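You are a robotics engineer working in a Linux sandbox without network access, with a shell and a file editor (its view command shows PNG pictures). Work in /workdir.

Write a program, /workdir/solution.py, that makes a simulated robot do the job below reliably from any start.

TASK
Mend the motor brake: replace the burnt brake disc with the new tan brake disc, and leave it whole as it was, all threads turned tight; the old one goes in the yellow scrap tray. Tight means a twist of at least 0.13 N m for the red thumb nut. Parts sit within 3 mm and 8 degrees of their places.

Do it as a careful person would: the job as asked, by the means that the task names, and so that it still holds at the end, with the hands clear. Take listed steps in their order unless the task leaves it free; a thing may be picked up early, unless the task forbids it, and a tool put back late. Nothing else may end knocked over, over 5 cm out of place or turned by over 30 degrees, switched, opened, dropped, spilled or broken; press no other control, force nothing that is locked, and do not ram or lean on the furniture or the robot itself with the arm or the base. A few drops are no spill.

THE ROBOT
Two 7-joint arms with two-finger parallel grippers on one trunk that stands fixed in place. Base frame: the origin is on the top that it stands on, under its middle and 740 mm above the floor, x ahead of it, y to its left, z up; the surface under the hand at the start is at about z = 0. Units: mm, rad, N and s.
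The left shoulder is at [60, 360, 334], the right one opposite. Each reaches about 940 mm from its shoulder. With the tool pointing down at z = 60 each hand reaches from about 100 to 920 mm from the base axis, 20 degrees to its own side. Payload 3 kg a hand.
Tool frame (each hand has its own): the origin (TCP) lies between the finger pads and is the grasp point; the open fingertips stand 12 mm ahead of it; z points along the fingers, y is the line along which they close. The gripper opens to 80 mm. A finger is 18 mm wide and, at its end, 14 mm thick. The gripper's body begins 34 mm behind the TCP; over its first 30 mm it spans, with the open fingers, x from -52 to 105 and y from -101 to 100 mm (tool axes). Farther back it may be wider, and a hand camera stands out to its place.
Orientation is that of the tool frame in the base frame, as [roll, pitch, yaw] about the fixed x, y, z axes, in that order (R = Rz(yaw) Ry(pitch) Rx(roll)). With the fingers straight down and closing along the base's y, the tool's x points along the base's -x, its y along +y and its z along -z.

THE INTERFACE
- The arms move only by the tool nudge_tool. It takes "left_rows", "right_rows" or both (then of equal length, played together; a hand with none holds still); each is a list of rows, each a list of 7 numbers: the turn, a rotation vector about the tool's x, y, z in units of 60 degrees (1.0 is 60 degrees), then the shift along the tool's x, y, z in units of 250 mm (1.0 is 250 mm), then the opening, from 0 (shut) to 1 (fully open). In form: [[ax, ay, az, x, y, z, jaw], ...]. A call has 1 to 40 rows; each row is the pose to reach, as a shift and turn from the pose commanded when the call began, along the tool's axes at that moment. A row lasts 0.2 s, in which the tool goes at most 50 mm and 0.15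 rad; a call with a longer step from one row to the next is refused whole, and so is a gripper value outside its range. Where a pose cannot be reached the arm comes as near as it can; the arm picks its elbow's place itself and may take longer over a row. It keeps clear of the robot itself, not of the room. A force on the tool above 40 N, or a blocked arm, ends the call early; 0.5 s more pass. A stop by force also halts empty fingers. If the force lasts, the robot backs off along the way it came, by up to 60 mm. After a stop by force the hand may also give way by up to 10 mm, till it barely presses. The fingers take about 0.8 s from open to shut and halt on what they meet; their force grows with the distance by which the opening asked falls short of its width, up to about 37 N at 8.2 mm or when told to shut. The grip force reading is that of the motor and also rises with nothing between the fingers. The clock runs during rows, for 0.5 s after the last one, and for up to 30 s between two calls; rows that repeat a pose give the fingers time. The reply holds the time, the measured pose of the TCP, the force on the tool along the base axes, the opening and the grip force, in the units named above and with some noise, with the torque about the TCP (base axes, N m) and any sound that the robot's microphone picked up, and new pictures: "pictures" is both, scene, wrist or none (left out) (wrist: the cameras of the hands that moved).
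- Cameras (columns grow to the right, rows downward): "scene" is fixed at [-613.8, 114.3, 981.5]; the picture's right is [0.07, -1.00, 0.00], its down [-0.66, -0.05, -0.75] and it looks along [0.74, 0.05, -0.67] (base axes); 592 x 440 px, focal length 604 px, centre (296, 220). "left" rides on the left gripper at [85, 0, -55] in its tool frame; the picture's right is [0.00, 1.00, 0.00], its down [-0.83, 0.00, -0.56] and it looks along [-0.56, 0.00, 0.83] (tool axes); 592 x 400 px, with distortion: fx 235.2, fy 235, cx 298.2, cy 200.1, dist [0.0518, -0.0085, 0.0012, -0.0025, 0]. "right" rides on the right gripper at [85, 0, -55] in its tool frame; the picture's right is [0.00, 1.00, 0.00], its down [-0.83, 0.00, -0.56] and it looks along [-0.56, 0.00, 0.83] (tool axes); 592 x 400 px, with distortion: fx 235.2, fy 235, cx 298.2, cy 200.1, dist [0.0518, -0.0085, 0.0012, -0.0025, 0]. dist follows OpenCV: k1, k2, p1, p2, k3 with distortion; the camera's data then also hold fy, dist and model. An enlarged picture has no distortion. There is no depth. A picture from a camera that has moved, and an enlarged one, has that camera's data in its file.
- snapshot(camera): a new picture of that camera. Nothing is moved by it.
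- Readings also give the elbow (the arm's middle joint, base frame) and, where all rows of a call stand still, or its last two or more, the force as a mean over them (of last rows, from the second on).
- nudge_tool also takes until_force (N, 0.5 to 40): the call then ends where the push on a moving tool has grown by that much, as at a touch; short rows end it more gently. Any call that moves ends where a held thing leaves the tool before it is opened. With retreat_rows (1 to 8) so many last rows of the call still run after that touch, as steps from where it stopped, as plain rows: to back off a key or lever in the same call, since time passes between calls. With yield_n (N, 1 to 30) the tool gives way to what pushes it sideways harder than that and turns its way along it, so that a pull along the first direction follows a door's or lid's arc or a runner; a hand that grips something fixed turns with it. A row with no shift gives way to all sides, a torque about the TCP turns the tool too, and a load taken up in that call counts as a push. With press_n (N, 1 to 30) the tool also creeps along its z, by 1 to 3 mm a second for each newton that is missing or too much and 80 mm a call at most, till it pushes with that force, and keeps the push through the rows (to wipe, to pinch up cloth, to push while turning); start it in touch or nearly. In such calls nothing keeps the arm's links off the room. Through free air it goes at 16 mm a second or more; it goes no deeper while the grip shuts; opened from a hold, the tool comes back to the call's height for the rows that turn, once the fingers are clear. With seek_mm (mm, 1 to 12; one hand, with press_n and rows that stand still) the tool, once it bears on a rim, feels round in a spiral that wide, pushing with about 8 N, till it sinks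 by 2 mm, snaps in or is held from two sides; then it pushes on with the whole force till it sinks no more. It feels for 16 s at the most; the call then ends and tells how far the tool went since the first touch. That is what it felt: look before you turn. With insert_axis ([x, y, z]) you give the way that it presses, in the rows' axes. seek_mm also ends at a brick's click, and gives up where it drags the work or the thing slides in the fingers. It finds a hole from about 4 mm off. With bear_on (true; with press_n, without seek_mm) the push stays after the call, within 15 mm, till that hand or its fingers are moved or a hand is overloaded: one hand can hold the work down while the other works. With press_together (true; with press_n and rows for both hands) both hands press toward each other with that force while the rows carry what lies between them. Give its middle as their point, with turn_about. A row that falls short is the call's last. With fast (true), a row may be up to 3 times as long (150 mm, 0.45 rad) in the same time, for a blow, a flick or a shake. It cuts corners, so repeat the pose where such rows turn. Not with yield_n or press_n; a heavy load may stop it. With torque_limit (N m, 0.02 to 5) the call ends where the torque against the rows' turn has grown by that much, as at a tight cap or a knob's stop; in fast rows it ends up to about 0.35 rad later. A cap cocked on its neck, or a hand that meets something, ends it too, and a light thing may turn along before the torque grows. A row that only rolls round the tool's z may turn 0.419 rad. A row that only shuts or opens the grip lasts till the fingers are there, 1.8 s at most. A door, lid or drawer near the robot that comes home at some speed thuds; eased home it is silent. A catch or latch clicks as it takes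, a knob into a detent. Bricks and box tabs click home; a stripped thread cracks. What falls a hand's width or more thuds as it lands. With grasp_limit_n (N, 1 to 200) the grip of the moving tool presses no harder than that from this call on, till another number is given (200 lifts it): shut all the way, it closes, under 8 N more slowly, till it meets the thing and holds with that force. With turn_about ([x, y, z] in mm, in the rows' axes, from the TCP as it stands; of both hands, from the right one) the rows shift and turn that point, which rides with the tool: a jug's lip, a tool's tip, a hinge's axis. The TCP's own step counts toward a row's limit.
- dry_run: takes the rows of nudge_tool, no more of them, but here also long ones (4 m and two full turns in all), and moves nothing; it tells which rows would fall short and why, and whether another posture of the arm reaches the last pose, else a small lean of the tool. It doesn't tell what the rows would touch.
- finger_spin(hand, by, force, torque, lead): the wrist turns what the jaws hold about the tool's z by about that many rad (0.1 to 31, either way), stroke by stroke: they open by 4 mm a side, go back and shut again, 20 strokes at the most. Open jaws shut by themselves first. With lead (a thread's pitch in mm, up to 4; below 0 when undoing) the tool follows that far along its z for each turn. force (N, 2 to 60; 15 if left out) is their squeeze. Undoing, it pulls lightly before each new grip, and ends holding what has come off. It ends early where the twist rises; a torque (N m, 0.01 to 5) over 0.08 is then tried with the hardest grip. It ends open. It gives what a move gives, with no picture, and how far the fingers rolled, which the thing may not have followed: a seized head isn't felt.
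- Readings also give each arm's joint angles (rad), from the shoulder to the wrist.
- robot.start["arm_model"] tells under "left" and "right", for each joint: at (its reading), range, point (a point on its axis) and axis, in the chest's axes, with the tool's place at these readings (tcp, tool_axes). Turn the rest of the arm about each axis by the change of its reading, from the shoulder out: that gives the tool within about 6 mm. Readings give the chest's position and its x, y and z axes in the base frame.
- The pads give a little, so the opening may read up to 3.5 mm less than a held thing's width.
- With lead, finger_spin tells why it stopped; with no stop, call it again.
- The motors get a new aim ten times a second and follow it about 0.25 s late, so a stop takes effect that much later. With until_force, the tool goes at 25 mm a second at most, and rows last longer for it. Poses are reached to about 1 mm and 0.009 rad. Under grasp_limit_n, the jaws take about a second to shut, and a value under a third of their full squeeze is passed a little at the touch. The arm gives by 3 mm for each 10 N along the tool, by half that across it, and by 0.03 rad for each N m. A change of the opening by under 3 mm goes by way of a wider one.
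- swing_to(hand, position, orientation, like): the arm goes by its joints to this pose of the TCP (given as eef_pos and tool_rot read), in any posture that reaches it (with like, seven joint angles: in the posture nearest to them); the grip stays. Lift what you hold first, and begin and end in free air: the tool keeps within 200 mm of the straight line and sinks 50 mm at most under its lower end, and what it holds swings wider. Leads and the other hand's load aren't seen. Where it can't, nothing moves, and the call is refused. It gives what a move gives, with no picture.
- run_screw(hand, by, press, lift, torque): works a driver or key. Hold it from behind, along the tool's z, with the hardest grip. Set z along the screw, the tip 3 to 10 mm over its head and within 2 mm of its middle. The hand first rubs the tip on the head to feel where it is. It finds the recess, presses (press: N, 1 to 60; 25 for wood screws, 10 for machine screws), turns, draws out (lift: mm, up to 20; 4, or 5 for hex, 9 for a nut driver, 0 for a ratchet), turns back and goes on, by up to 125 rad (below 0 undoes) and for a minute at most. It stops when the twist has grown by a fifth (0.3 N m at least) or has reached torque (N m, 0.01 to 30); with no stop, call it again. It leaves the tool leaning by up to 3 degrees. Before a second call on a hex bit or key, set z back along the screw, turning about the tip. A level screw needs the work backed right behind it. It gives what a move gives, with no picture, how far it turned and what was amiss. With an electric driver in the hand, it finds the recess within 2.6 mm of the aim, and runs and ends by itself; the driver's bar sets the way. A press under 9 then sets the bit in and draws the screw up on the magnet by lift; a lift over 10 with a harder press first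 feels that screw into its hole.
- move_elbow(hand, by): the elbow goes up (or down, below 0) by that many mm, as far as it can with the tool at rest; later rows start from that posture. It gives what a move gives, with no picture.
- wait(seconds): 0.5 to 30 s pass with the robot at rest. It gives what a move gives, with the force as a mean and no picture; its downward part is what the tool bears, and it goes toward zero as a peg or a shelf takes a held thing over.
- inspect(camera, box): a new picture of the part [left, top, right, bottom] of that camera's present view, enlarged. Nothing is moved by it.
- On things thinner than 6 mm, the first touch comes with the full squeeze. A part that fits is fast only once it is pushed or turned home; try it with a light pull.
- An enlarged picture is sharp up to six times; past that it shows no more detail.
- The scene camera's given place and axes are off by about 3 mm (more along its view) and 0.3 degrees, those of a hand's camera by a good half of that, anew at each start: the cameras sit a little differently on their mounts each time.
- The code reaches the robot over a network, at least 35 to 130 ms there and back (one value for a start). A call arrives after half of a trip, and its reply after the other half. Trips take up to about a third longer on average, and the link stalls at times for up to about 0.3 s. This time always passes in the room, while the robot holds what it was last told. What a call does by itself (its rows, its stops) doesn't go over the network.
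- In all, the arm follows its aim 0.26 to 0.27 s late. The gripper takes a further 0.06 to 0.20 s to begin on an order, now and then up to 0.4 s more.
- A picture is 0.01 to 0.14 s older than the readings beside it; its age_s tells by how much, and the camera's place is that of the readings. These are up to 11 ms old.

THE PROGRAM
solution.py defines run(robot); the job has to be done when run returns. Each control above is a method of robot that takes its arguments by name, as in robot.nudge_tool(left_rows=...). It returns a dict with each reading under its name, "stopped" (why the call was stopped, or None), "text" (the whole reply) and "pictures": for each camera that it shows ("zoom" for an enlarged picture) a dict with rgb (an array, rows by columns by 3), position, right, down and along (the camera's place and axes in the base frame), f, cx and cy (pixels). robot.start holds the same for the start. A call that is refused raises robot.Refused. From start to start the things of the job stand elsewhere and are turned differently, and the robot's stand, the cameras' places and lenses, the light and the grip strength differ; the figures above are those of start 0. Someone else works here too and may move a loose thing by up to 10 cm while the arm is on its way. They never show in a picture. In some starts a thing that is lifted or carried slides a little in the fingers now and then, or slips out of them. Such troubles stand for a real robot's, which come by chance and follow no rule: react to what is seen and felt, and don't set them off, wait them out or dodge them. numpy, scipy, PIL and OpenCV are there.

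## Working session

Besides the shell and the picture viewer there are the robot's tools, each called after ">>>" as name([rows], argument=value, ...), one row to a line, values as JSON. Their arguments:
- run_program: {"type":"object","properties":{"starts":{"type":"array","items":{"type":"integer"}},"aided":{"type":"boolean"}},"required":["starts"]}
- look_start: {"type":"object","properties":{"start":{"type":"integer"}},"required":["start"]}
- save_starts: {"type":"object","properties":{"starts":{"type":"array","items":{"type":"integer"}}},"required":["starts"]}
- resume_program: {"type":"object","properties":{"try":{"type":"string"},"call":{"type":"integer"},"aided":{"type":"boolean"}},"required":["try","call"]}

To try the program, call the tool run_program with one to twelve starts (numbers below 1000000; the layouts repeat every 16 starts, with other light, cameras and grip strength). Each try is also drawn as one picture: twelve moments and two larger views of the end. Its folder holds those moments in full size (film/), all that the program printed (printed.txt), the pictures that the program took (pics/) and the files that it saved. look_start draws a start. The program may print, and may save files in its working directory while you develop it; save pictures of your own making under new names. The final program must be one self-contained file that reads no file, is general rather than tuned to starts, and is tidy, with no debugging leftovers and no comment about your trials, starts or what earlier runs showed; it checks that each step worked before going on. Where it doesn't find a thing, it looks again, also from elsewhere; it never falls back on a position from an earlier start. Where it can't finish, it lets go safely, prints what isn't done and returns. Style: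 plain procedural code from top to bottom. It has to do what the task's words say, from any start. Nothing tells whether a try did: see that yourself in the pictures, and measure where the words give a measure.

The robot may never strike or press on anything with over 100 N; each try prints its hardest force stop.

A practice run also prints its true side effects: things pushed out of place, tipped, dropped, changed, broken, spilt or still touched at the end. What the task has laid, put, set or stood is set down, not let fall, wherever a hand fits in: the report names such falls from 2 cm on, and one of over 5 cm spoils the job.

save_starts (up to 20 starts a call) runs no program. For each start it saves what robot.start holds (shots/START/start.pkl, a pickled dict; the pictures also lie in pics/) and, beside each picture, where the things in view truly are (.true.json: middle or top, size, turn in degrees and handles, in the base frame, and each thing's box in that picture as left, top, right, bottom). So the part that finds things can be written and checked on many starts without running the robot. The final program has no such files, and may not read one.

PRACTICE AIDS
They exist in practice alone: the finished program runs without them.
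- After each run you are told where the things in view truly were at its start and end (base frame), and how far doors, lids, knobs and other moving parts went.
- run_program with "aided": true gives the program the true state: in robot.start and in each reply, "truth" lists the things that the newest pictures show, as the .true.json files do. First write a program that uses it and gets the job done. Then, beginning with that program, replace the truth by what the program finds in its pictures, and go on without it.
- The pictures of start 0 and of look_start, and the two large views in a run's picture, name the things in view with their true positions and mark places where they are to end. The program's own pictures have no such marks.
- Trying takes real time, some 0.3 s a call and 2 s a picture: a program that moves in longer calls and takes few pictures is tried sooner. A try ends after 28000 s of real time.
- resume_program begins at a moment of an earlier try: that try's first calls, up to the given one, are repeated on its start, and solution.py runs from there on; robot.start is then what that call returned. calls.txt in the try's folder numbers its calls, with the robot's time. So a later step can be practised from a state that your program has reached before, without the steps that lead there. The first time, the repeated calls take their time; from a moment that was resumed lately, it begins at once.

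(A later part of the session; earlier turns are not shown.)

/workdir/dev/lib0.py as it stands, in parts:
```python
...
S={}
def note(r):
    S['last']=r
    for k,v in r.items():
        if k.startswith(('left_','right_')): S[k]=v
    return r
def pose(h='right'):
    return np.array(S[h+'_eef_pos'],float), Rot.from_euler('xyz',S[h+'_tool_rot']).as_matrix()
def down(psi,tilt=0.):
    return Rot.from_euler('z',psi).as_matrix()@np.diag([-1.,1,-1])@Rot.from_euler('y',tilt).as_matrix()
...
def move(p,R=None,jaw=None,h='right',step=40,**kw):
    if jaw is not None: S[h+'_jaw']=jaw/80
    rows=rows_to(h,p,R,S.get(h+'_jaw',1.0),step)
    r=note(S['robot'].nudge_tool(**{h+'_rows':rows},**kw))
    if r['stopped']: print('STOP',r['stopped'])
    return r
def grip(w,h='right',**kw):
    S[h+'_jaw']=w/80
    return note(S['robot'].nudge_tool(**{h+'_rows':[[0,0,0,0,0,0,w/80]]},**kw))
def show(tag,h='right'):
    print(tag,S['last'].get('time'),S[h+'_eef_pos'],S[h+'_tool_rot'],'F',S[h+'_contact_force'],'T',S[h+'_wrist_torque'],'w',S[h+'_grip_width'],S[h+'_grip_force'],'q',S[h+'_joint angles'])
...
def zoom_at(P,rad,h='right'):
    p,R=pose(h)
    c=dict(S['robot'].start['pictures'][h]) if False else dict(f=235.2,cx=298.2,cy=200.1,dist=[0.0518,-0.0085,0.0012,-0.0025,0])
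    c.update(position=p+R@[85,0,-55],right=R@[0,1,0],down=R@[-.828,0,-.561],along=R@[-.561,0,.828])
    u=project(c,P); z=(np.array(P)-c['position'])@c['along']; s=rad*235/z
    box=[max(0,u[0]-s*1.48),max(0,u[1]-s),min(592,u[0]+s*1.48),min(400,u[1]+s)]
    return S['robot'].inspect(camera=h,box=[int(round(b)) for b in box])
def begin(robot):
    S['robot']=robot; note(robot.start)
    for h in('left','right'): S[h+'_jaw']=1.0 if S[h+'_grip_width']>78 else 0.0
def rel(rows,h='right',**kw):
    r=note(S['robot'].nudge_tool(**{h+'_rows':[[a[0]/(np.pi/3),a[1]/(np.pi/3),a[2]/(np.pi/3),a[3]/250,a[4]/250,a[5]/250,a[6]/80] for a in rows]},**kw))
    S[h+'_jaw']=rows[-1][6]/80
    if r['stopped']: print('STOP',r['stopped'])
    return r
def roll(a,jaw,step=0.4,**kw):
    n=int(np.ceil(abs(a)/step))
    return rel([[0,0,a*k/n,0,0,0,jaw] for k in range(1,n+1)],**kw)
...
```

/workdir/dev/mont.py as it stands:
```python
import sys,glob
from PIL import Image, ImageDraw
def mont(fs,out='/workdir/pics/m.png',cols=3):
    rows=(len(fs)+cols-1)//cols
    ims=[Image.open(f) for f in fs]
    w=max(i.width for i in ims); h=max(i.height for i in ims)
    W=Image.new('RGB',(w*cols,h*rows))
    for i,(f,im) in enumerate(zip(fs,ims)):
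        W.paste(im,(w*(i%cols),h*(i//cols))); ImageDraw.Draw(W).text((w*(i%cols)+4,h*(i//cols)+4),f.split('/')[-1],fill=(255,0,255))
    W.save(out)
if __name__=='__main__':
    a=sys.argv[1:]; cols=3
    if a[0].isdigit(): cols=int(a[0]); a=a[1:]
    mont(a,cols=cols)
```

```bash
cd /workdir; ls runs/010_start13 runs/010_start13/pics; python3 dev/mont.py 4 runs/010_start{13,5,12}/pics/0{0[1-9],[1-9]?}_right.png 2>&1 | tail -1 || true;  python3 dev/mont.py 4 $(for s in 13 5 12; do ls runs/010_start$s/pics/*_right.png | tail -4; done)
```

```text
runs/010_start13:
calls.txt
film
film.png
pics
printed.txt
solution.py
survey.pkl

runs/010_start13/pics:
000_left.json
000_left.png
000_right.json
000_right.png
000_scene.json
000_scene.png
007_right.json
007_right.png
010_right.json
010_right.png
012_right.json
012_right.png
014_right.json
014_right.png
015_scene.json
015_scene.png
```

View /workdir/pics/m.png

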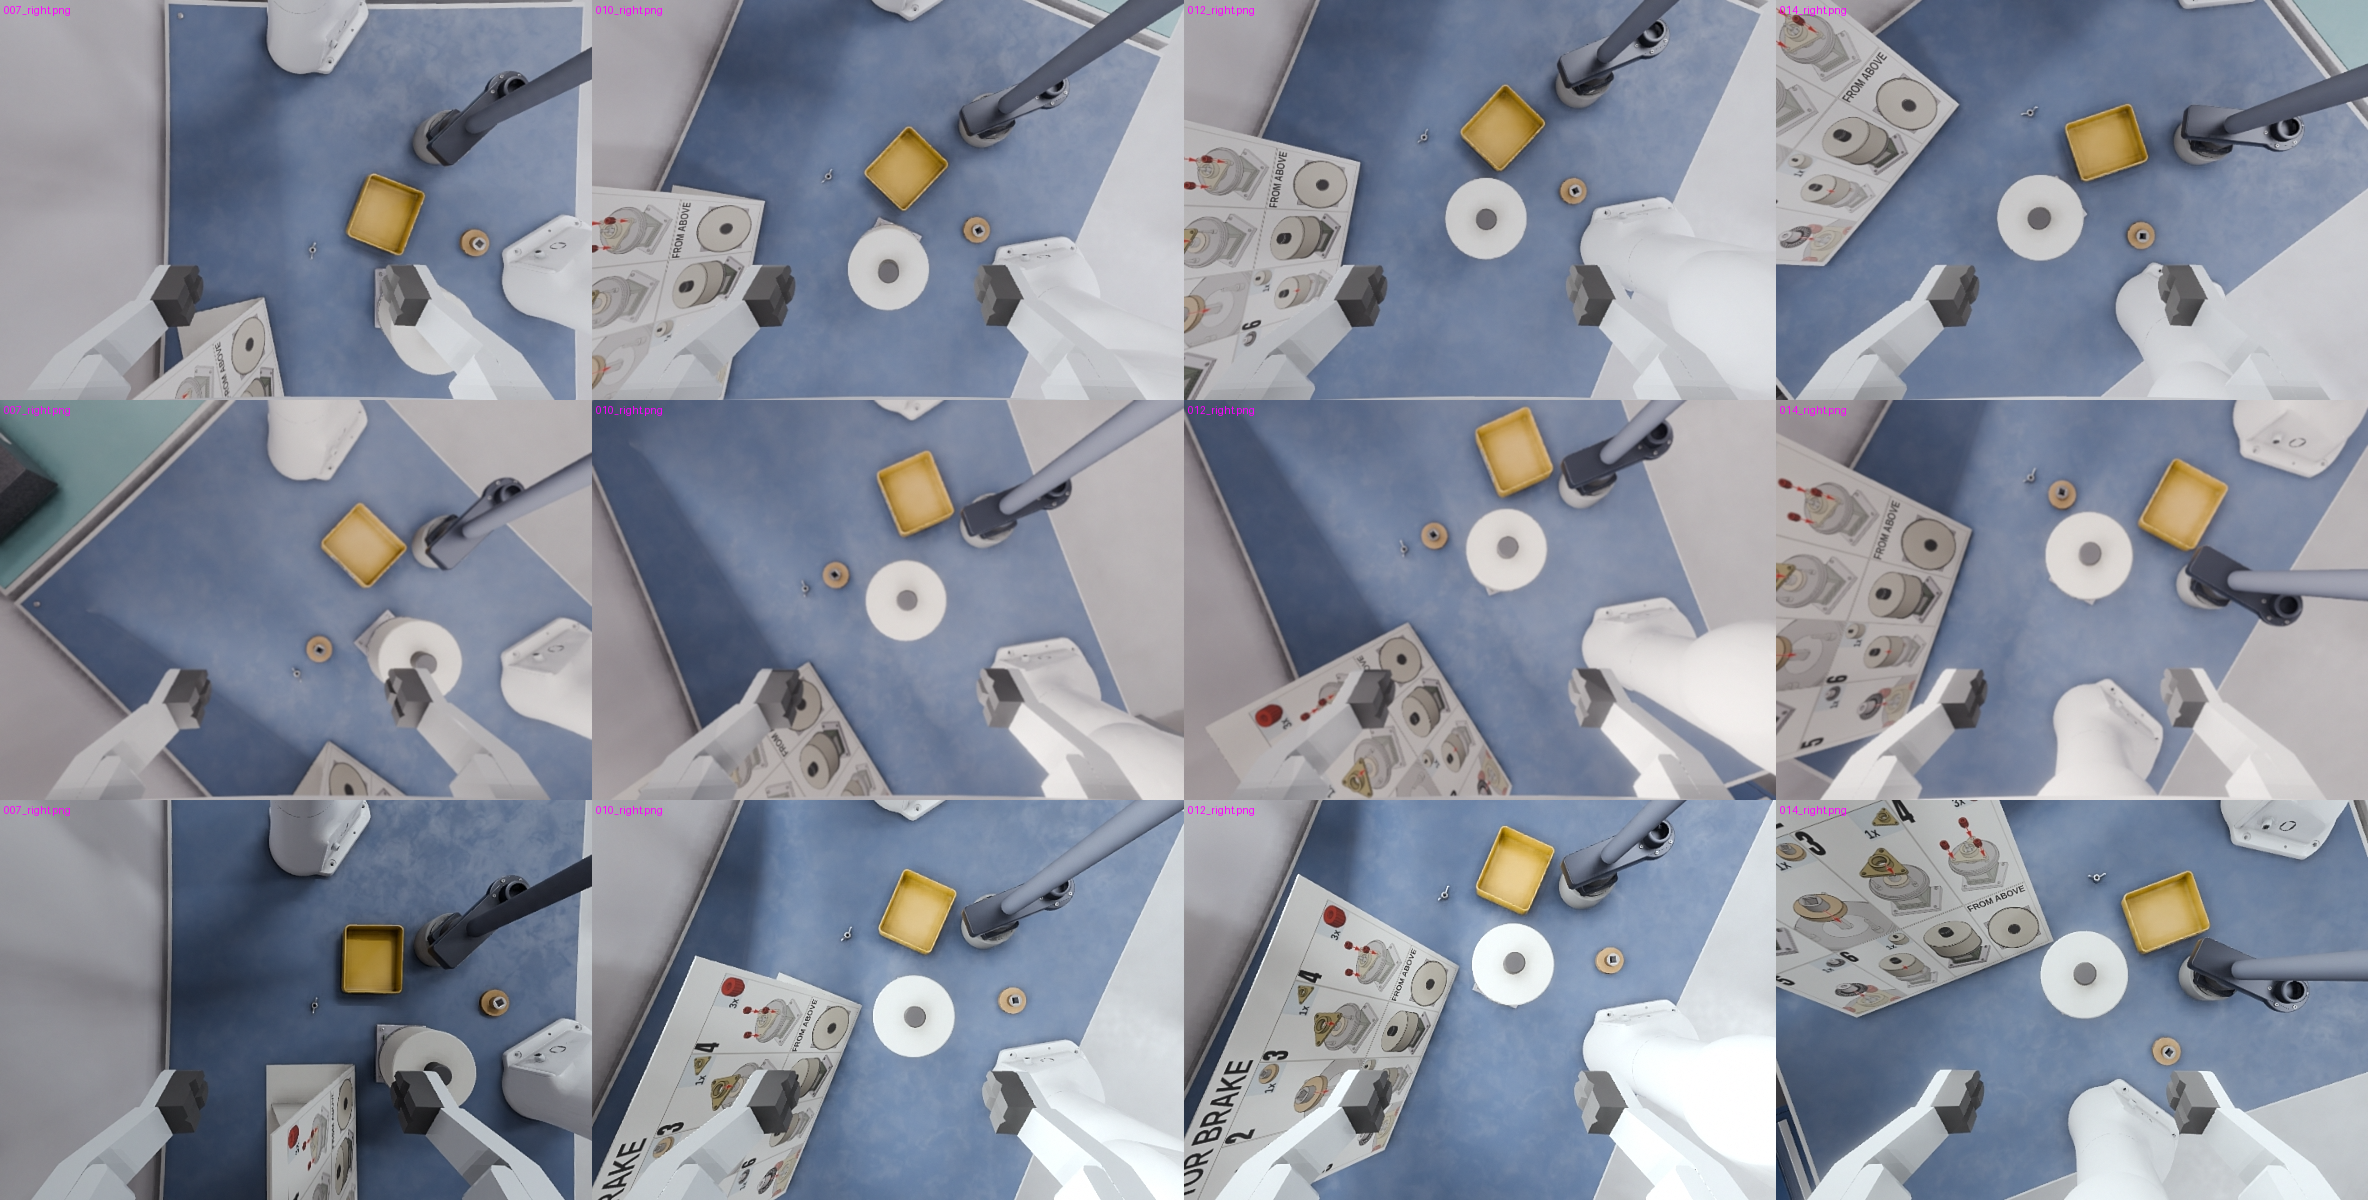

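```bash
cd /workdir; cat >> dev/lib0.py <<'E'
import builtins
_log=open('log.txt','w')
def print(*a,**k): builtins.print(*a,file=_log,flush=True)
def strokes(n,a,lead,pull=False):
    rows=[]; z=0
    for i in range(n):
        rows.append([0,0,0,0,0,z,0])
        rows+= [[0,0,a*k/4,0,0,z,0] for k in range(1,5)]
        if pull and i==n-1: break
        rows.append([0,0,a,0,0,z,27])
        rows+= [[0,0,a*k/4,0,0,z,27] for k in range(3,-1,-1)]
    return rel(rows)
def orbit(P,rad,tag,dist=55,psis=(0.2,1.7,3.3),tilt=0.0):
    for psi in psis:
        R=down(psi,tilt); cam=np.array(P,float)-R@[-.3,0,.95]*(dist+75)
        move(cam-R@[85,0,-55],R,jaw=80)
        r=zoom_at(P,rad); pickle.dump(r['pictures']['zoom'],open(f'{tag}_{psi}_{tilt}.pkl','wb'))
def put(xy,z,psi,jaw):
    p,_=pose(); move([p[0],p[1],170],None); move([*xy,170],down(psi)); move([*xy,z+8],down(psi))
    move([*xy,z-6],down(psi),until_force=3,step=2); show('set'); grip(jaw); move([*xy,z+50],down(psi))
E
cat dev/lib0.py > solution.py; cat >> solution.py <<'E'
def run(robot):
    begin(robot); S['right_jaw']=30/80; t0=time.time()
    B=np.array([293.3,187.4,0])
    move(B+[0,0,170],down(1.2))
    orbit(B+[0,0,100],62,'nuts')
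    for ang,xy in ((-45,(380,320)),(75,(400,370)),(195,(350,380))):
        t=np.radians(ang); N=B+49*np.array([np.cos(t),np.sin(t),0]); psi={-45:2.356,75:1.309,195:0.262}[ang]; a=0.83
        p,_=pose(); move([p[0],p[1],160],None)
        move(N+[0,0,160],down(psi-a),jaw=27)
        for b in range(8):
            move(N+[0,0,105+min(b*1.06,6.4)],down(psi-a),jaw=27,step=15)
            strokes(4,-2*a,0,pull=True); show('turned')
            rel([[0,0,0,0,0,-3,0]]*2); show('pull'); print(time.time()-t0)
            if S['right_contact_force'][2]>-3: print('free',b); break
            rel([[0,0,0,0,0,3,0],[0,0,0,0,0,3,27]]); roll(2*a,27)
        p,_=pose(); move(p+[0,0,20],None,step=5); zoom_at(p+[0,0,15],22)
        put(xy,14,1.2,30); zoom_at([*xy,7],20)
        p,_=pose(); move([p[0],p[1],170],None)
    move(B+[0,0,170],down(1.2))
    orbit(B+[0,0,100],62,'plate')
    move(B+[0,0,150],down(1.309),jaw=54); move(B+[0,0,105],down(1.309),step=15); grip(0); show('plate')
    move(B+[0,0,150],down(1.309),step=5); show('lifted'); zoom_at(B+[0,0,130],60)
    put((480,230),19,2.44,54)
    orbit([480,230,10],60,'platedown',psis=(1.2,2.44))
    p,_=pose(); move([p[0],p[1],170],None); move(B+[0,0,170],down(1.2))
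    orbit(B+[0,0,90],40,'old')
    move(B+[0,0,150],down(0.785),jaw=36); move(B+[0,0,99],down(0.785),step=15); grip(0); show('old')
    move(B+[0,0,150],down(0.785),step=5); show('lifted'); zoom_at(B+[0,0,140],35)
    put((202,-4),25,0.785,36); zoom_at([202,-4,10],40)
    p,_=pose(); move([p[0],p[1],170],None); move(B+[0,0,170],down(1.2))
    orbit(B+[0,0,90],72,'bare'); orbit(B+[0,0,100],28,'shaft'); orbit(B+[0,0,95],60,'bare',psis=(1.2,),tilt=-0.5)
    orbit([360,115,12],35,'new',dist=130,psis=(1.2,2.4))
    print(time.time()-t0)
E
```

```text
(no output)
```

>>> resume_program(try="runs/005_start0", call=44, aided=true)

```text
start 0: the program crashed; ended at 392 s after 146 calls; force stops 6, the hardest at 51 N; side effects: brk motor is still touched; picture: runs/011_start0/film.png
truly, at the start (base frame, mm): tan brake disc middle [360.0, 115.0, 10.0], turned -164.0 degrees; brake cover middle [293.0, 187.0, 112.0], turned -135.0 degrees; brk scrap top [202.0, -4.0, 4.0], turned -135.0 degrees; leaflet middle [612.0, 23.0, 133.0], turned -130.0 degrees; wing nut middle [356.0, -16.0, 10.0], turned -147.0 degrees
truly, at the end (base frame, mm): tan brake disc middle [360.0, 115.0, 10.0], turned -164.0 degrees; pressure plate middle [302.0, 178.0, 94.0], turned -135.0 degrees; red thumb nut middle [323.0, 361.0, 7.0], turned -157.0 degrees; red thumb nut middle [246.0, 175.0, 100.0], turned -129.0 degrees; code wheel middle [450.0, 330.0, 9.0], turned -158.0 degrees; brake cover middle [380.0, -200.0, 40.0], turned -169.0 degrees; burnt brake disc middle [293.0, 187.0, 88.0], turned -135.0 degrees; brk scrap top [202.0, -4.0, 4.0], turned -135.0 degrees; yellow scrap tray middle [202.0, -4.0, 15.0], turned -135.0 degrees; wing nut middle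 [356.0, -16.0, 10.0], turned -147.0 degrees; leaflet middle [612.0, 23.0, 133.0], turned -130.0 degrees
Traceback (most recent call last):
  File "solution.py", line 113, in run
    put((202,-4),25,0.785,36); zoom_at([202,-4,10],40)
    ~~~^^^^^^^^^^^^^^^^^^^^^^
  File "solution.py", line 84, in put
    move([*xy,z-6],down(psi),until_force=3,step=2); show('set'); grip(jaw); move([*xy,z+50],down(psi))
    ~~~~^^^^^^^^^^^^^^^^^^^^^^^^^^^^^^^^^^^^^^^^^^
  File "solution.py", line 23, in move
    r=note(S['robot'].nudge_tool(**{h+'_rows':rows},**kw))
           ~~~~~~~~~~~~~~~~~~~~~^^^^^^^^^^^^^^^^^^^^^^^^^
Refused: the rows must be a list of 1 to 40 entries
```

```bash
cd /workdir; cut -d q -f1 runs/011_start0/log.txt | cut -c1-160; ls runs/011_start0
```

```text
turned 84.9 [327.5, 152.6, 105.6] [3.136, -0.003, 0.049] F [-3.5, -6.6, 4.7] T [0.15, 0.11, -0.02] w 19.2 37.2 
pull 86.0 [327.5, 152.6, 105.6] [3.138, -0.002, 0.047] F [-2.5, -3.1, -3.3] T [0.08, 0.0, 0.02] w 19.2 37.4 
46.69337582588196
turned 101.2 [327.8, 152.7, 106.6] [-3.14, -0.002, 0.052] F [-0.6, 0.6, 0.1] T [-0.11, -0.08, 0.05] w 18.8 36.9 
pull 102.2 [327.9, 152.7, 106.6] [3.141, -0.002, 0.051] F [0.4, -0.9, -4.6] T [0.09, 0.08, 0.0] w 18.8 36.9 
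87.94482707977295
turned 116.4 [328.4, 152.8, 108.2] [3.138, -0.005, 0.056] F [3.4, -0.1, 2.2] T [-0.05, -0.01, 0.0] w 18.8 37.2 
pull 117.5 [328.4, 152.8, 108.2] [3.138, -0.005, 0.054] F [3.9, 2.8, -4.7] T [0.0, -0.09, -0.03] w 18.8 36.9 
123.60715436935425
turned 132.4 [328.4, 152.8, 108.7] [-3.139, 0.002, 0.049] F [-0.3, 0.4, 0.5] T [-0.11, 0.02, 0.01] w 18.8 36.7 
pull 133.4 [328.4, 152.7, 108.7] [-3.138, 0.004, 0.051] F [2.7, 6.8, -6.4] T [-0.02, -0.07, 0.03] w 18.8 37.5 
152.9882688522339
turned 147.9 [327.8, 152.9, 109.7] [3.136, -0.002, 0.058] F [-0.3, -2.0, 3.0] T [-0.07, -0.03, 0.0] w 18.8 36.9 
pull 148.9 [327.8, 152.9, 109.7] [3.136, -0.002, 0.052] F [1.3, 0.6, -5.5] T [0.02, -0.07, 0.02] w 18.8 37.2 
178.7000868320465
turned 163.7 [327.7, 152.8, 110.8] [3.137, 0.002, 0.054] F [-0.1, -0.5, 0.6] T [-0.01, -0.01, -0.01] w 19.1 36.7 
pull 164.7 [327.8, 152.7, 113.5] [3.136, 0.002, 0.05] F [0.2, -0.1, 0.1] T [0.02, 0.01, -0.02] w 19.1 36.9 
201.7202467918396
free 5
STOP stopped in row 4 (right hand): the force on the tool passed its limit at 40 N (the readings are from after the stop); the commanded pose is now the measure
STOP stopped in row 3 (right hand): the force on the tool changed by as much as was asked; the commanded pose now lies on the row's line, as far along as the to
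set 174.1 [379.1, 320.8, 25.0] [3.14, -0.009, -1.934] F [3.1, 4.2, 0.8] T [-0.3, 0.17, 0.05] w 19.1 36.8 
turned 193.1 [306.9, 233.5, 105.0] [-3.142, -0.002, -1.002] F [3.6, -2.1, 0.6] T [0.03, -0.04, -0.04] w 18.8 36.9 
pull 194.2 [306.9, 233.5, 105.0] [-3.142, -0.002, -1.002] F [6.0, 0.5, -7.1] T [0.04, 0.0, -0.02] w 18.8 37.3 
254.63778853416443
turned 209.7 [306.2, 234.7, 106.1] [-3.14, 0.0, -0.991] F [0.9, -3.0, 1.9] T [-0.04, -0.04, -0.02] w 19.2 36.9 
pull 210.9 [306.2, 234.7, 106.1] [-3.14, -0.001, -0.993] F [3.6, 2.0, -4.7] T [0.04, -0.02, 0.03] w 19.2 37.1 
296.4678122997284
turned 226.2 [306.3, 234.8, 107.8] [-3.136, -0.005, -0.994] F [-0.1, -0.8, -0.1] T [-0.07, -0.03, 0.03] w 19.2 37.0 
pull 227.2 [306.3, 234.8, 107.8] [-3.136, -0.005, -1.0] F [-1.9, 1.5, -8.0] T [0.0, -0.03, 0.04] w 19.2 37.1 
337.1269850730896
turned 241.5 [305.8, 234.9, 107.9] [-3.14, 0.002, -0.993] F [1.5, -0.3, 0.6] T [0.03, 0.02, 0.03] w 18.9 37.4 
pull 242.6 [305.8, 234.9, 107.9] [-3.14, 0.002, -0.996] F [1.2, 2.3, -6.8] T [0.04, -0.03, 0.02] w 18.9 37.0 
361.26300597190857
turned 256.9 [305.9, 235.0, 109.3] [3.14, -0.002, -0.995] F [-0.5, -0.7, 0.1] T [0.0, -0.01, 0.04] w 19.0 36.6 
pull 258.0 [305.9, 235.0, 109.3] [-3.141, -0.002, -0.997] F [1.3, 2.8, -6.4] T [0.05, -0.01, 0.02] w 19.0 37.1 
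388.78893518447876
turned 273.1 [306.2, 234.6, 110.4] [-3.138, -0.003, -0.99] F [1.7, -4.3, 0.4] T [-0.01, -0.02, 0.01] w 19.2 37.4 
pull 274.3 [305.8, 234.8, 112.6] [-3.138, -0.003, -0.991] F [0.9, -2.3, -0.5] T [-0.04, -0.02, 0.0] w 19.3 37.0 
415.4151349067688
free 5
set 282.7 [398.2, 366.8, 35.5] [3.138, 0.002, -1.942] F [-0.3, -0.4, 0.0] T [0.01, 0.02, -0.01] w 19.0 37.0 
turned 302.7 [246.1, 174.5, 106.0] [3.141, -0.004, -2.047] F [-0.8, 0.6, 2.7] T [-0.08, -0.02, 0.0] w 18.8 37.0 
pull 303.8 [246.2, 174.5, 106.0] [3.141, -0.003, -2.049] F [1.1, 6.2, -4.6] T [-0.02, -0.01, 0.02] w 18.8 37.0 
491.0361957550049
turned 318.0 [245.5, 173.5, 106.2] [3.14, 0.0, -2.039] F [1.7, -4.3, 0.4] T [0.04, -0.01, 0.02] w 19.2 37.2 
pull 319.1 [245.5, 173.5, 106.3] [-3.141, -0.001, -2.04] F [0.8, -4.8, -2.9] T [0.04, -0.05, 0.04] w 19.2 37.1 
536.335725069046
free 1
STOP stopped in row 4 (right hand): the held thing left the tool; the commanded pose is now the measured one
STOP stopped in row 7 (right hand): the force on the tool changed by as much as was asked; the commanded pose now lies on the row's line, as far along as the to
set 328.0 [350.2, 380.1, 12.4] [3.141, 0.0, -1.939] F [-0.8, -1.5, 1.1] T [0.01, 0.04, 0.03] w 0.2 27.2 
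plate 349.8 [292.9, 186.9, 105.7] [-3.136, 0.002, -1.832] F [0.7, -1.1, 0.1] T [0.01, 0.0, -0.02] w 45.5 37.1 
STOP stopped in row 8 (right hand): the held thing left the tool; the commanded pose is now the measured one
lifted 351.9 [293.5, 189.2, 137.6] [3.134, 0.01, -1.829] F [0.0, -0.7, 0.1] T [0.02, -0.02, -0.02] w 0.0 29.0 
set 359.1 [479.2, 230.7, 13.3] [-3.14, 0.0, -0.707] F [-0.1, -0.4, 0.4] T [0.03, -0.01, 0.0] w 0.0 28.8 
STOP stopped in row 4 (right hand): the force on the tool passed its limit at 40 N (the readings are from after the stop); the commanded pose is now the measure
old 387.6 [293.5, 187.2, 115.4] [-3.142, -0.004, -2.363] F [0.8, -1.3, 0.7] T [-0.02, -0.04, -0.03] w 10.8 36.9 
STOP stopped in row 5 (right hand): the force on the tool passed its limit at 51 N (the readings are from after the stop); the commanded pose is now the measure
lifted 389.1 [293.5, 187.3, 115.4] [-3.142, -0.004, -2.363] F [0.9, 0.2, -0.2] T [0.08, -0.01, -0.01] w 10.8 36.8 
STOP stopped in row 2 (right hand): the force on the tool passed its limit at 40 N (the readings are from after the stop); the commanded pose is now the measure
STOP stopped in row 2 (right hand): the force on the tool passed its limit at 40 N (the readings are from after the stop); the commanded pose is now the measure
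STOP stopped in row 2 (right hand): the force on the tool passed its limit at 40 N (the readings are from after the stop); the commanded pose is now the measure
calls.txt
film
film.png
log.txt
nuts_0.2_0.0.pkl
nuts_1.7_0.0.pkl
nuts_3.3_0.0.pkl
old_0.2_0.0.pkl
old_1.7_0.0.pkl
old_3.3_0.0.pkl
pics
plate_0.2_0.0.pkl
plate_1.7_0.0.pkl
plate_3.3_0.0.pkl
platedown_1.2_0.0.pkl
platedown_2.44_0.0.pkl
printed.txt
solution.py
```

```bash
cd /workdir; grep -n "319.1 s" runs/011_start0/calls.txt; cat dev/lib0.py > solution.py; cat >> solution.py <<'E'
def run(robot):
    begin(robot); S['right_jaw']=0; t0=time.time()
    B=np.array([293.3,187.4,0]); a=0.83
    rel([[0,0,0,0,0,3,0],[0,0,0,0,0,3,27]]); roll(2*a,27)
    for ang,xy in ((195,(230,-150)),):
        t=np.radians(ang); N=B+49*np.array([np.cos(t),np.sin(t),0]); psi={-45:2.356,75:1.309,195:0.262}[ang]
        for b in range(2,8):
            move(N+[0,0,105+min(b*1.06,6.4)],down(psi-a),jaw=27,step=15)
            strokes(4,-2*a,0,pull=True); z=pose()[0][2]
            rel([[0,0,0,0,0,-3.5,0]]*2); show('pull')
            if pose()[0][2]-z>1.7: print('free',b); break
            rel([[0,0,0,0,0,3.5,0],[0,0,0,0,0,3.5,27]]); roll(2*a,27)
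        p,_=pose(); move(p+[0,0,20],None,step=5); zoom_at(p+[0,0,15],22)
        put(xy,14,2.4,30); zoom_at([*xy,7],20)
        p,_=pose(); move([p[0],p[1],170],None)
    move(B+[0,0,170],down(1.2))
    orbit(B+[0,0,100],62,'plate')
    move(B+[0,0,150],down(1.309),jaw=54); move(B+[0,0,105],down(1.309),step=15); grip(0); show('plate')
    move(B+[0,0,150],down(1.309),step=5); show('lifted'); zoom_at(B+[0,0,130],60)
    put((480,240),19,2.44,54)
    orbit([480,240,10],60,'platedown',psis=(2.44,))
    p,_=pose(); move([p[0],p[1],170],None); move(B+[0,0,170],down(1.2))
    orbit(B+[0,0,90],40,'old')
    move(B+[0,0,150],down(0.785),jaw=36); move(B+[0,0,99],down(0.785),step=15); grip(0); show('old')
    move(B+[0,0,150],down(0.785),step=5); show('lifted'); zoom_at(B+[0,0,140],35)
    put((202,-4),25,0.785,36); zoom_at([202,-4,10],40)
    p,_=pose(); move([p[0],p[1],170],None); move(B+[0,0,170],down(1.2))
    orbit(B+[0,0,90],72,'bare'); orbit(B+[0,0,100],28,'shaft'); orbit(B+[0,0,95],60,'bare',dist=90,psis=(1.2,),tilt=-0.5)
    orbit([360,115,12],35,'new',dist=150,psis=(1.2,2.4))
    print(time.time()-t0)
E
```

```text
141:141 319.1 s nudge_tool
```

>>> resume_program(try="runs/011_start0", call=141, aided=true)

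```text
start 0: the program crashed; ended at 391 s after 26 calls; force stops 1, the hardest at 40 N; side effects: brk nut is still touched; pressed on wally- with the arm or base; picture: runs/012_start0/film.png
truly, at the start (base frame, mm): tan brake disc middle [360.0, 115.0, 10.0], turned -164.0 degrees; brake cover middle [293.0, 187.0, 112.0], turned -135.0 degrees; brk scrap top [202.0, -4.0, 4.0], turned -135.0 degrees; leaflet middle [612.0, 23.0, 133.0], turned -130.0 degrees; wing nut middle [356.0, -16.0, 10.0], turned -147.0 degrees
truly, at the end (base frame, mm): tan brake disc middle [360.0, 115.0, 10.0], turned -164.0 degrees; pressure plate middle [302.0, 179.0, 95.0], turned -135.0 degrees; red thumb nut middle [230.0, -151.0, 161.0], turned 16.0 degrees; code wheel middle [450.0, 330.0, 9.0], turned -158.0 degrees; brake cover middle [380.0, -200.0, 40.0], turned -169.0 degrees; burnt brake disc middle [293.0, 187.0, 88.0], turned -135.0 degrees; brk scrap top [202.0, -4.0, 4.0], turned -135.0 degrees; yellow scrap tray middle [202.0, -4.0, 15.0], turned -135.0 degrees; wing nut middle [356.0, -16.0, 10.0], turned -147.0 degrees; leaflet middle [612.0, 23.0, 133.0], turned -130.0 degrees
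Traceback (most recent call last):
  File "solution.py", line 98, in run
    put(xy,14,2.4,30); zoom_at([*xy,7],20)
    ~~~^^^^^^^^^^^^^^
  File "solution.py", line 84, in put
    move([*xy,z-6],down(psi),until_force=3,step=2); show('set'); grip(jaw); move([*xy,z+50],down(psi))
    ~~~~^^^^^^^^^^^^^^^^^^^^^^^^^^^^^^^^^^^^^^^^^^
  File "solution.py", line 23, in move
    r=note(S['robot'].nudge_tool(**{h+'_rows':rows},**kw))
           ~~~~~~~~~~~~~~~~~~~~~^^^^^^^^^^^^^^^^^^^^^^^^^
Refused: the rows must be a list of 1 to 40 entries
```

```bash
cd /workdir; cut -d q -f1 runs/012_start0/log.txt | cut -c1-160; ls runs/012_start0/*.pkl; cat > dev/pk.py <<'E'
import sys,pickle
from PIL import Image, ImageDraw
fs=sys.argv[2:]; cols=int(sys.argv[1]); rows=(len(fs)+cols-1)//cols
W=Image.new('RGB',(592*cols,400*rows))
for i,f in enumerate(fs):
    W.paste(Image.fromarray(pickle.load(open(f,'rb'))['rgb']),(592*(i%cols),400*(i//cols))); ImageDraw.Draw(W).text((592*(i%cols)+4,400*(i//cols)+4),f.split('/')[-1],fill=(255,0,255))
W.save('/workdir/pics/m.png')
E
cd runs/012_start0; python3 ../../dev/pk.py 3 plate_*.pkl old_*.pkl bare*0.0.pkl shaft*.pkl bare*5.pkl platedown*.pkl new_1.2*
```

```text
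pull 335.1 [246.0, 174.4, 107.5] [3.14, -0.003, -2.042] F [1.9, 3.0, -6.0] T [0.04, -0.04, 0.01] w 18.7 37.2 
pull 351.4 [246.2, 174.7, 109.0] [3.138, -0.003, -2.038] F [2.0, 3.2, -6.2] T [0.02, -0.01, 0.0] w 18.9 37.2 
pull 366.9 [246.2, 174.8, 110.1] [-3.138, -0.002, -2.039] F [1.3, 3.2, -7.0] T [0.09, -0.02, 0.0] w 19.0 37.5 
pull 382.8 [246.1, 174.9, 114.2] [-3.138, 0.003, -2.044] F [-1.0, 0.7, 0.3] T [0.0, -0.02, 0.04] w 19.2 36.8 
free 5
STOP stopped in row 11 (right hand): the arm was blocked (forearm on something outside); the commanded pose is now the measured one
STOP stopped in row 1 (right hand): the arm was blocked (forearm on something outside); the commanded pose is now the measured onels: cannot access 'runs/012_start0/*.pkl': No such file or directory
Traceback (most recent call last):
  File "/workdir/runs/012_start0/../../dev/pk.py", line 6, in <module>
    W.paste(Image.fromarray(pickle.load(open(f,'rb'))['rgb']),(592*(i%cols),400*(i//cols))); ImageDraw.Draw(W).text((592*(i%cols)+4,400*(i//cols)+4),f.split('/')[-1],fill=(255,0,255))
                                        ~~~~^^^^^^^^
FileNotFoundError: [Errno 2] No such file or directory: 'plate_*.pkl'
```

View /workdir/pics/m.png

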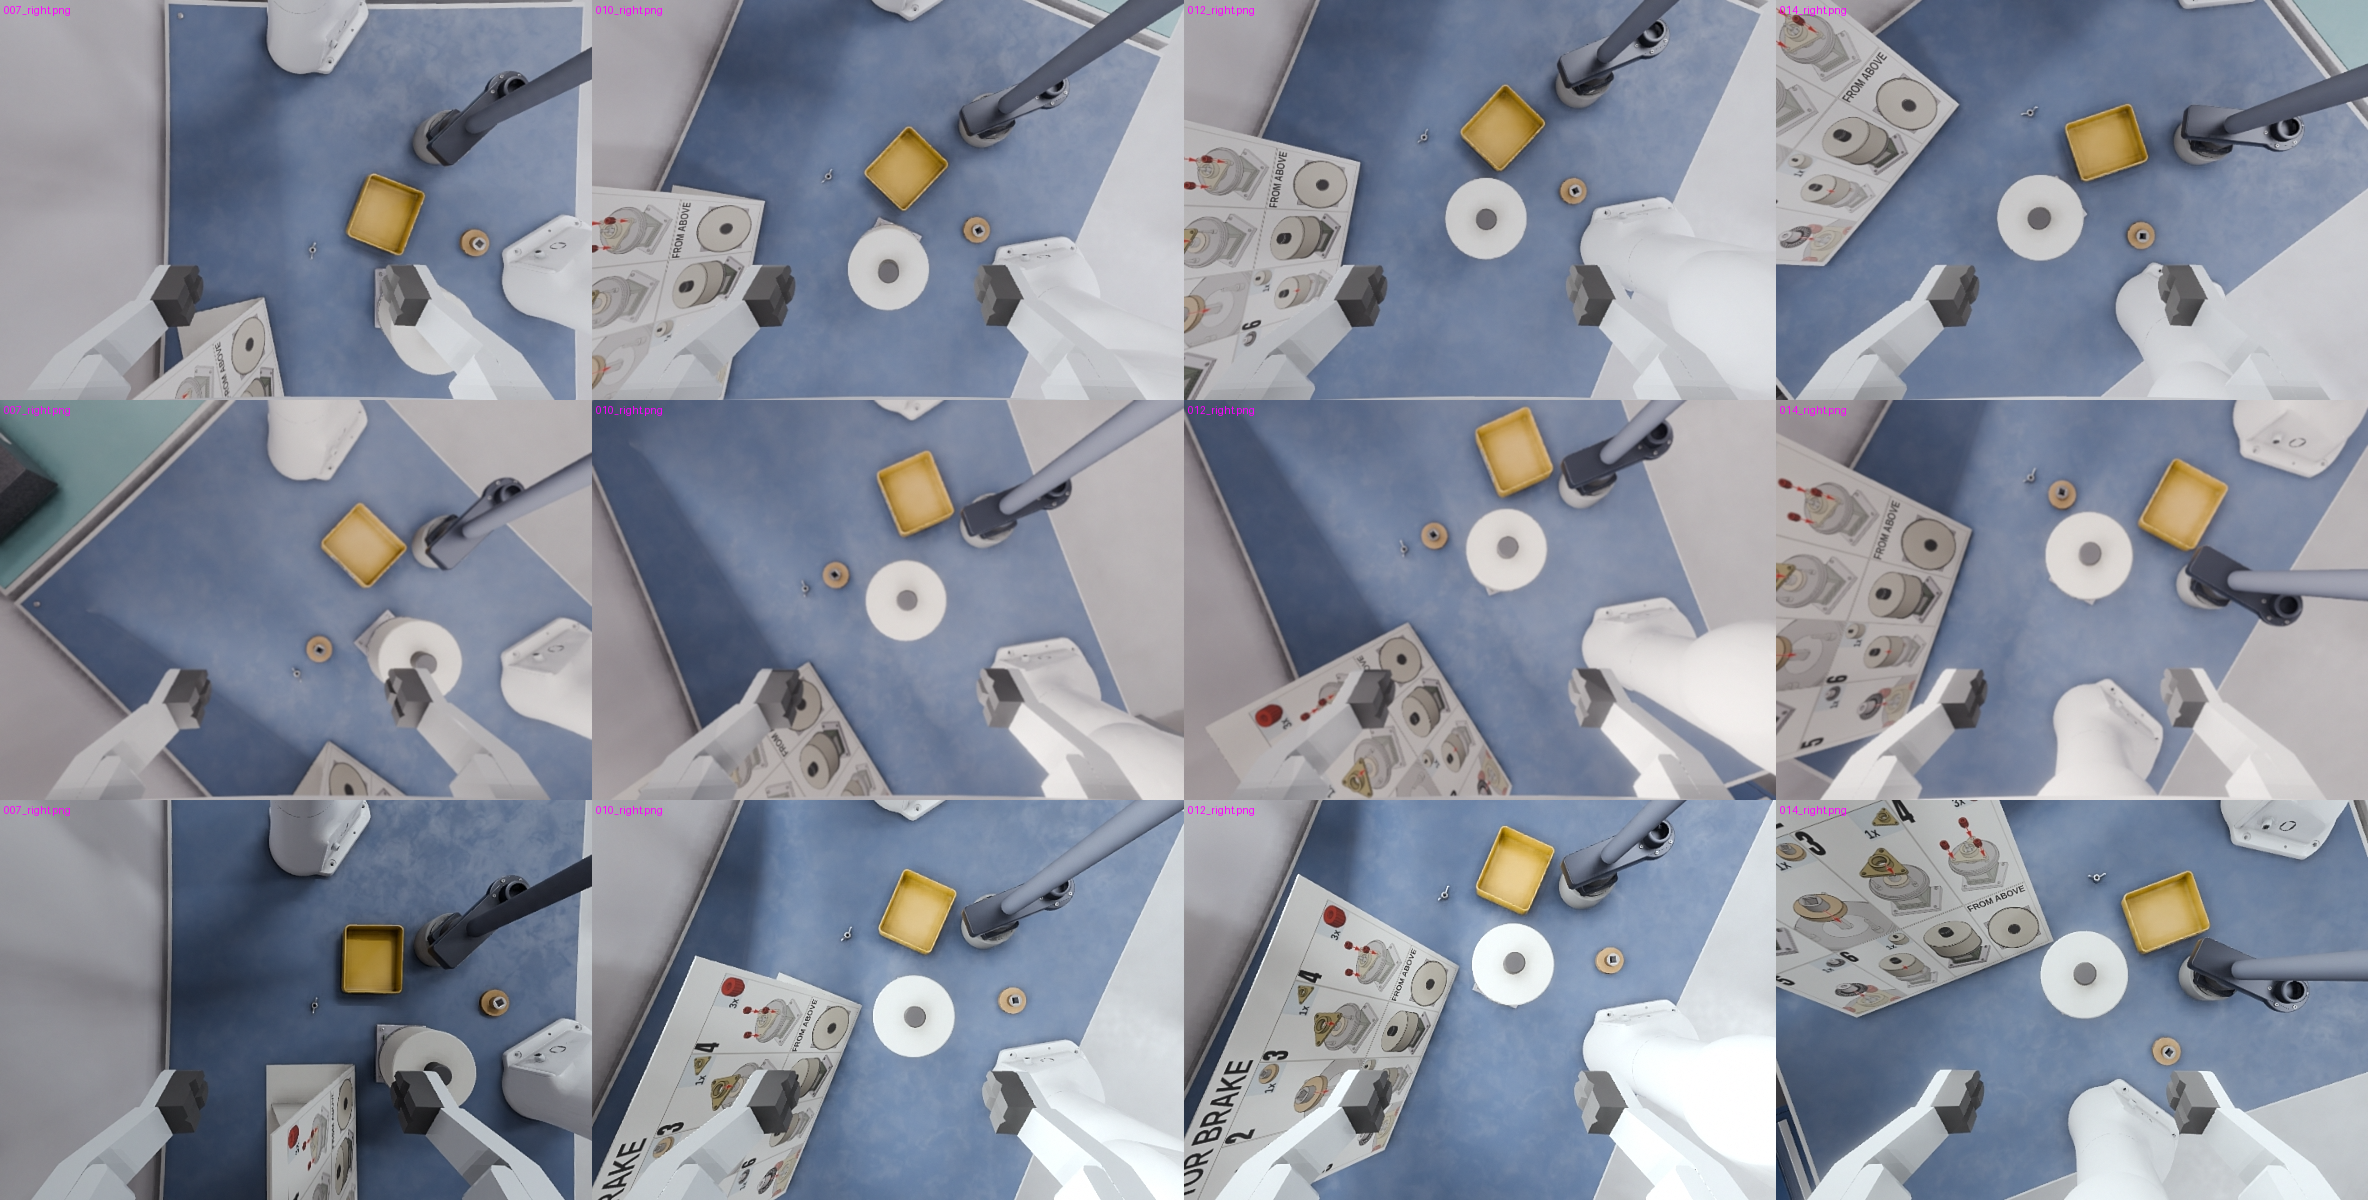

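View /workdir/runs/012_start0/film.png

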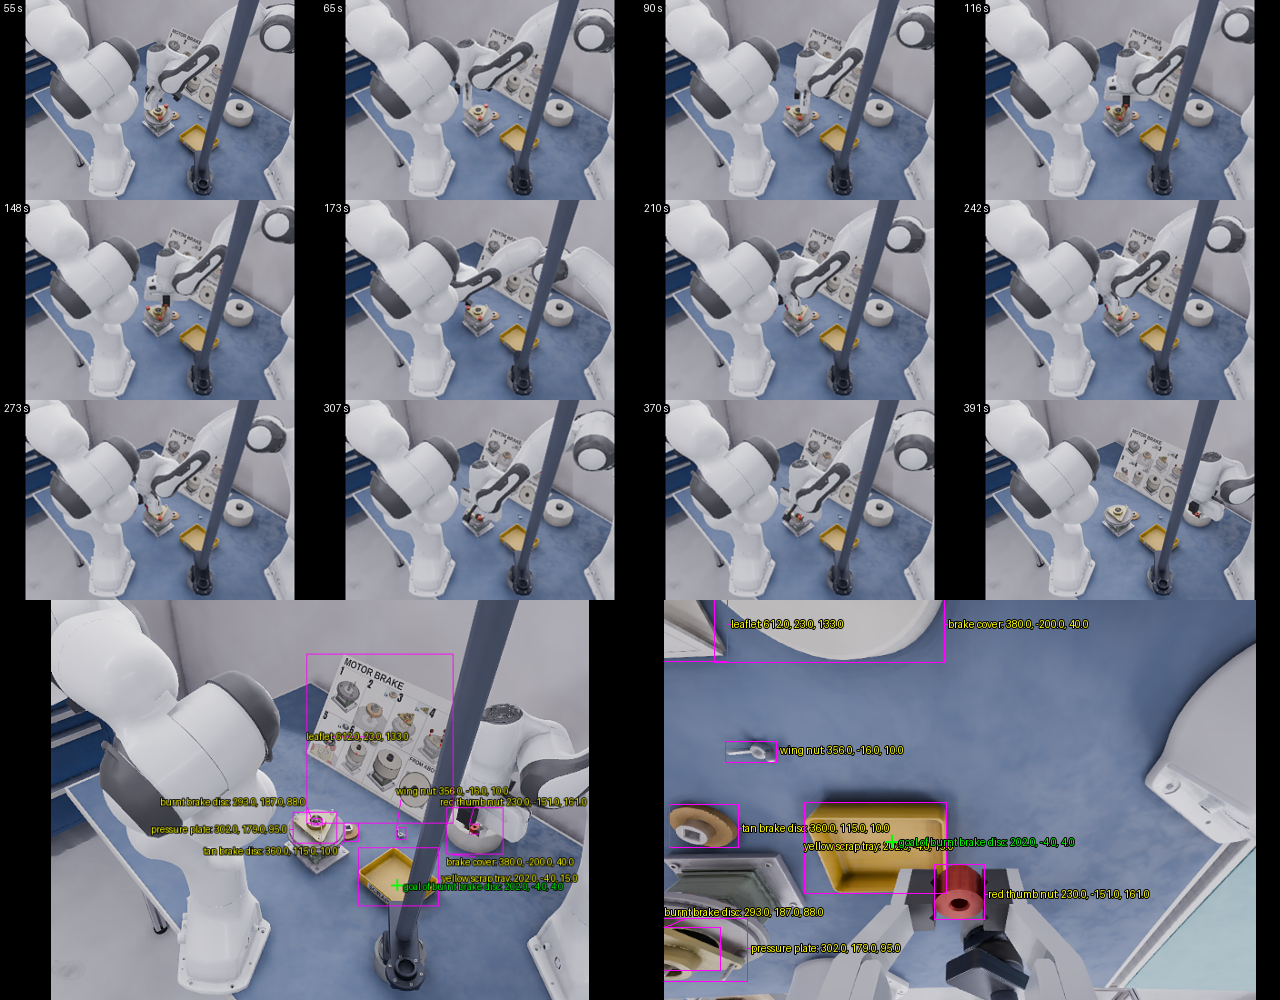

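```bash
cd /workdir; cat runs/011_start0/log.txt | grep -E "^(pull|set)" | sed 's/F.*q/q/' | head -24; grep pull runs/012_start0/log.txt| sed 's/F.*q/q/'; tail -8 runs/012_start0/calls.txt
```

```text
pull 86.0 [327.5, 152.6, 105.6] [3.138, -0.002, 0.047] q [0.405, 0.564, 0.686, 2.086, -0.571, 0.686, -1.717]
pull 102.2 [327.9, 152.7, 106.6] [3.141, -0.002, 0.051] q [0.396, 0.564, 0.693, 2.087, -0.572, 0.684, -1.721]
pull 117.5 [328.4, 152.8, 108.2] [3.138, -0.005, 0.054] q [0.412, 0.553, 0.679, 2.087, -0.56, 0.684, -1.731]
pull 133.4 [328.4, 152.7, 108.7] [-3.138, 0.004, 0.051] q [0.391, 0.559, 0.698, 2.089, -0.562, 0.686, -1.73]
pull 148.9 [327.8, 152.9, 109.7] [3.136, -0.002, 0.052] q [0.419, 0.546, 0.674, 2.087, -0.543, 0.689, -1.742]
pull 164.7 [327.8, 152.7, 113.5] [3.136, 0.002, 0.05] q [0.401, 0.545, 0.691, 2.087, -0.543, 0.698, -1.74]
set 174.1 [379.1, 320.8, 25.0] [3.14, -0.009, -1.934] q [0.944, 1.096, 0.281, 1.18, -0.316, 0.916, 0.066]
pull 194.2 [306.9, 233.5, 105.0] [-3.142, -0.002, -1.002] q [0.695, 0.667, 0.524, 1.833, -0.463, 0.766, -0.675]
pull 210.9 [306.2, 234.7, 106.1] [-3.14, -0.001, -0.993] q [0.693, 0.668, 0.527, 1.831, -0.468, 0.768, -0.679]
pull 227.2 [306.3, 234.8, 107.8] [-3.136, -0.005, -1.0] q [0.696, 0.665, 0.525, 1.831, -0.469, 0.771, -0.668]
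pull 242.6 [305.8, 234.9, 107.9] [-3.14, 0.002, -0.996] q [0.688, 0.667, 0.532, 1.831, -0.468, 0.77, -0.675]
pull 258.0 [305.9, 235.0, 109.3] [-3.141, -0.002, -0.997] q [0.689, 0.665, 0.532, 1.827, -0.464, 0.777, -0.677]
pull 274.3 [305.8, 234.8, 112.6] [-3.138, -0.003, -0.991] q [0.689, 0.656, 0.534, 1.831, -0.466, 0.78, -0.681]
set 282.7 [398.2, 366.8, 35.5] [3.138, 0.002, -1.942] q [1.093, 1.449, 0.15, 0.463, -0.154, 1.234, -0.037]
pull 303.8 [246.2, 174.5, 106.0] [3.141, -0.003, -2.049] q [1.131, 0.41, 0.101, 2.161, -0.072, 0.578, 0.192]
pull 319.1 [245.5, 173.5, 106.3] [-3.141, -0.001, -2.04] q [1.143, 0.407, 0.089, 2.164, -0.063, 0.574, 0.178]
set 328.0 [350.2, 380.1, 12.4] [3.141, 0.0, -1.939] q [1.157, 1.375, 0.101, 0.656, -0.11, 1.114, 0.023]
set 359.1 [479.2, 230.7, 13.3] [-3.14, 0.0, -0.707] q [0.735, 1.018, 0.284, 1.374, -0.34, 0.796, -1.307]
pull 335.1 [246.0, 174.4, 107.5] [3.14, -0.003, -2.042] q [1.138, 0.407, 0.094, 2.159, -0.063, 0.581, 0.178]
pull 351.4 [246.2, 174.7, 109.0] [3.138, -0.003, -2.038] q [1.117, 0.405, 0.115, 2.161, -0.075, 0.583, 0.182]
pull 366.9 [246.2, 174.8, 110.1] [-3.138, -0.002, -2.039] q [1.143, 0.401, 0.091, 2.161, -0.07, 0.583, 0.183]
pull 382.8 [246.1, 174.9, 114.2] [-3.138, 0.003, -2.044] q [1.129, 0.393, 0.105, 2.164, -0.079, 0.586, 0.194]
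159 370.8 s nudge_tool
160 381.7 s nudge_tool
161 382.8 s nudge_tool
162 384.2 s nudge_tool
163 384.4 s inspect
164 385.2 s nudge_tool
165 389.9 s nudge_tool
166 390.8 s nudge_tool
```

```bash
cd /workdir; cat dev/lib0.py > solution.py; cat >> solution.py <<'E'
def run(robot):
    begin(robot); S['right_jaw']=0; t0=time.time()
    note(robot.wait(seconds=0.5))
    B=np.array([293.3,187.4,0]); a=0.83
    put((225,-25),18,1.2,30); zoom_at([225,-25,7],20)
    p,_=pose(); move([p[0],p[1],170],None)
    move(B+[0,0,170],down(1.2))
    orbit(B+[0,0,100],62,'plate')
    move(B+[0,0,150],down(1.309),jaw=54); move(B+[0,0,105],down(1.309),step=15); grip(0); show('plate')
    move(B+[0,0,150],down(1.309),step=5); show('lifted'); zoom_at(B+[0,0,130],60)
    put((480,240),19,2.44,54)
    orbit([480,240,10],60,'platedown',psis=(2.44,))
    p,_=pose(); move([p[0],p[1],170],None); move(B+[0,0,170],down(1.2))
    orbit(B+[0,0,90],40,'old')
    move(B+[0,0,150],down(0.785),jaw=36); move(B+[0,0,99],down(0.785),step=15); grip(0); show('old')
    move(B+[0,0,150],down(0.785),step=5); show('lifted'); zoom_at(B+[0,0,140],35)
    put((185,10),25,1.2,36); zoom_at([185,10,10],40)
    p,_=pose(); move([p[0],p[1],170],None); move(B+[0,0,170],down(1.2))
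    orbit(B+[0,0,90],72,'bare'); orbit(B+[0,0,100],28,'shaft'); orbit(B+[0,0,95],60,'bare',dist=90,psis=(1.2,),tilt=-0.5)
    orbit([360,115,12],35,'new',dist=150,psis=(1.2,2.4))
    print(time.time()-t0)
E
```

```text
(no output)
```

>>> resume_program(try="runs/012_start0", call=163, aided=true)

```text
start 0: the program ran to its end; ended at 491 s after 69 calls; force stops 0; side effects: none; picture: runs/013_start0/film.png
truly, at the start (base frame, mm): tan brake disc middle [360.0, 115.0, 10.0], turned -164.0 degrees; brake cover middle [293.0, 187.0, 112.0], turned -135.0 degrees; brk scrap top [202.0, -4.0, 4.0], turned -135.0 degrees; leaflet middle [612.0, 23.0, 133.0], turned -130.0 degrees; wing nut middle [356.0, -16.0, 10.0], turned -147.0 degrees
truly, at the end (base frame, mm): tan brake disc middle [360.0, 115.0, 10.0], turned -164.0 degrees; pressure plate middle [492.0, 244.0, 9.0], turned -70.0 degrees; red thumb nut middle [323.0, 361.0, 7.0], turned -157.0 degrees; red thumb nut middle [398.0, 367.0, 7.0], turned -100.0 degrees; red thumb nut middle [226.0, -24.0, 11.0], turned -52.0 degrees; code wheel middle [450.0, 330.0, 9.0], turned -158.0 degrees; brake cover middle [380.0, -200.0, 40.0], turned -169.0 degrees; burnt brake disc middle [182.0, 11.0, 14.0], turned -111.0 degrees; brk scrap top [204.0, -4.0, 4.0], turned -134.0 degrees; wing nut middle [356.0, -16.0, 10.0], turned -147.0 degrees; yellow scrap tray middle [204.0, -4.0, 15.0], turned -134.0 degrees; leaflet middle [612.0, 23.0, 133.0], turned -130.0 degrees
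```

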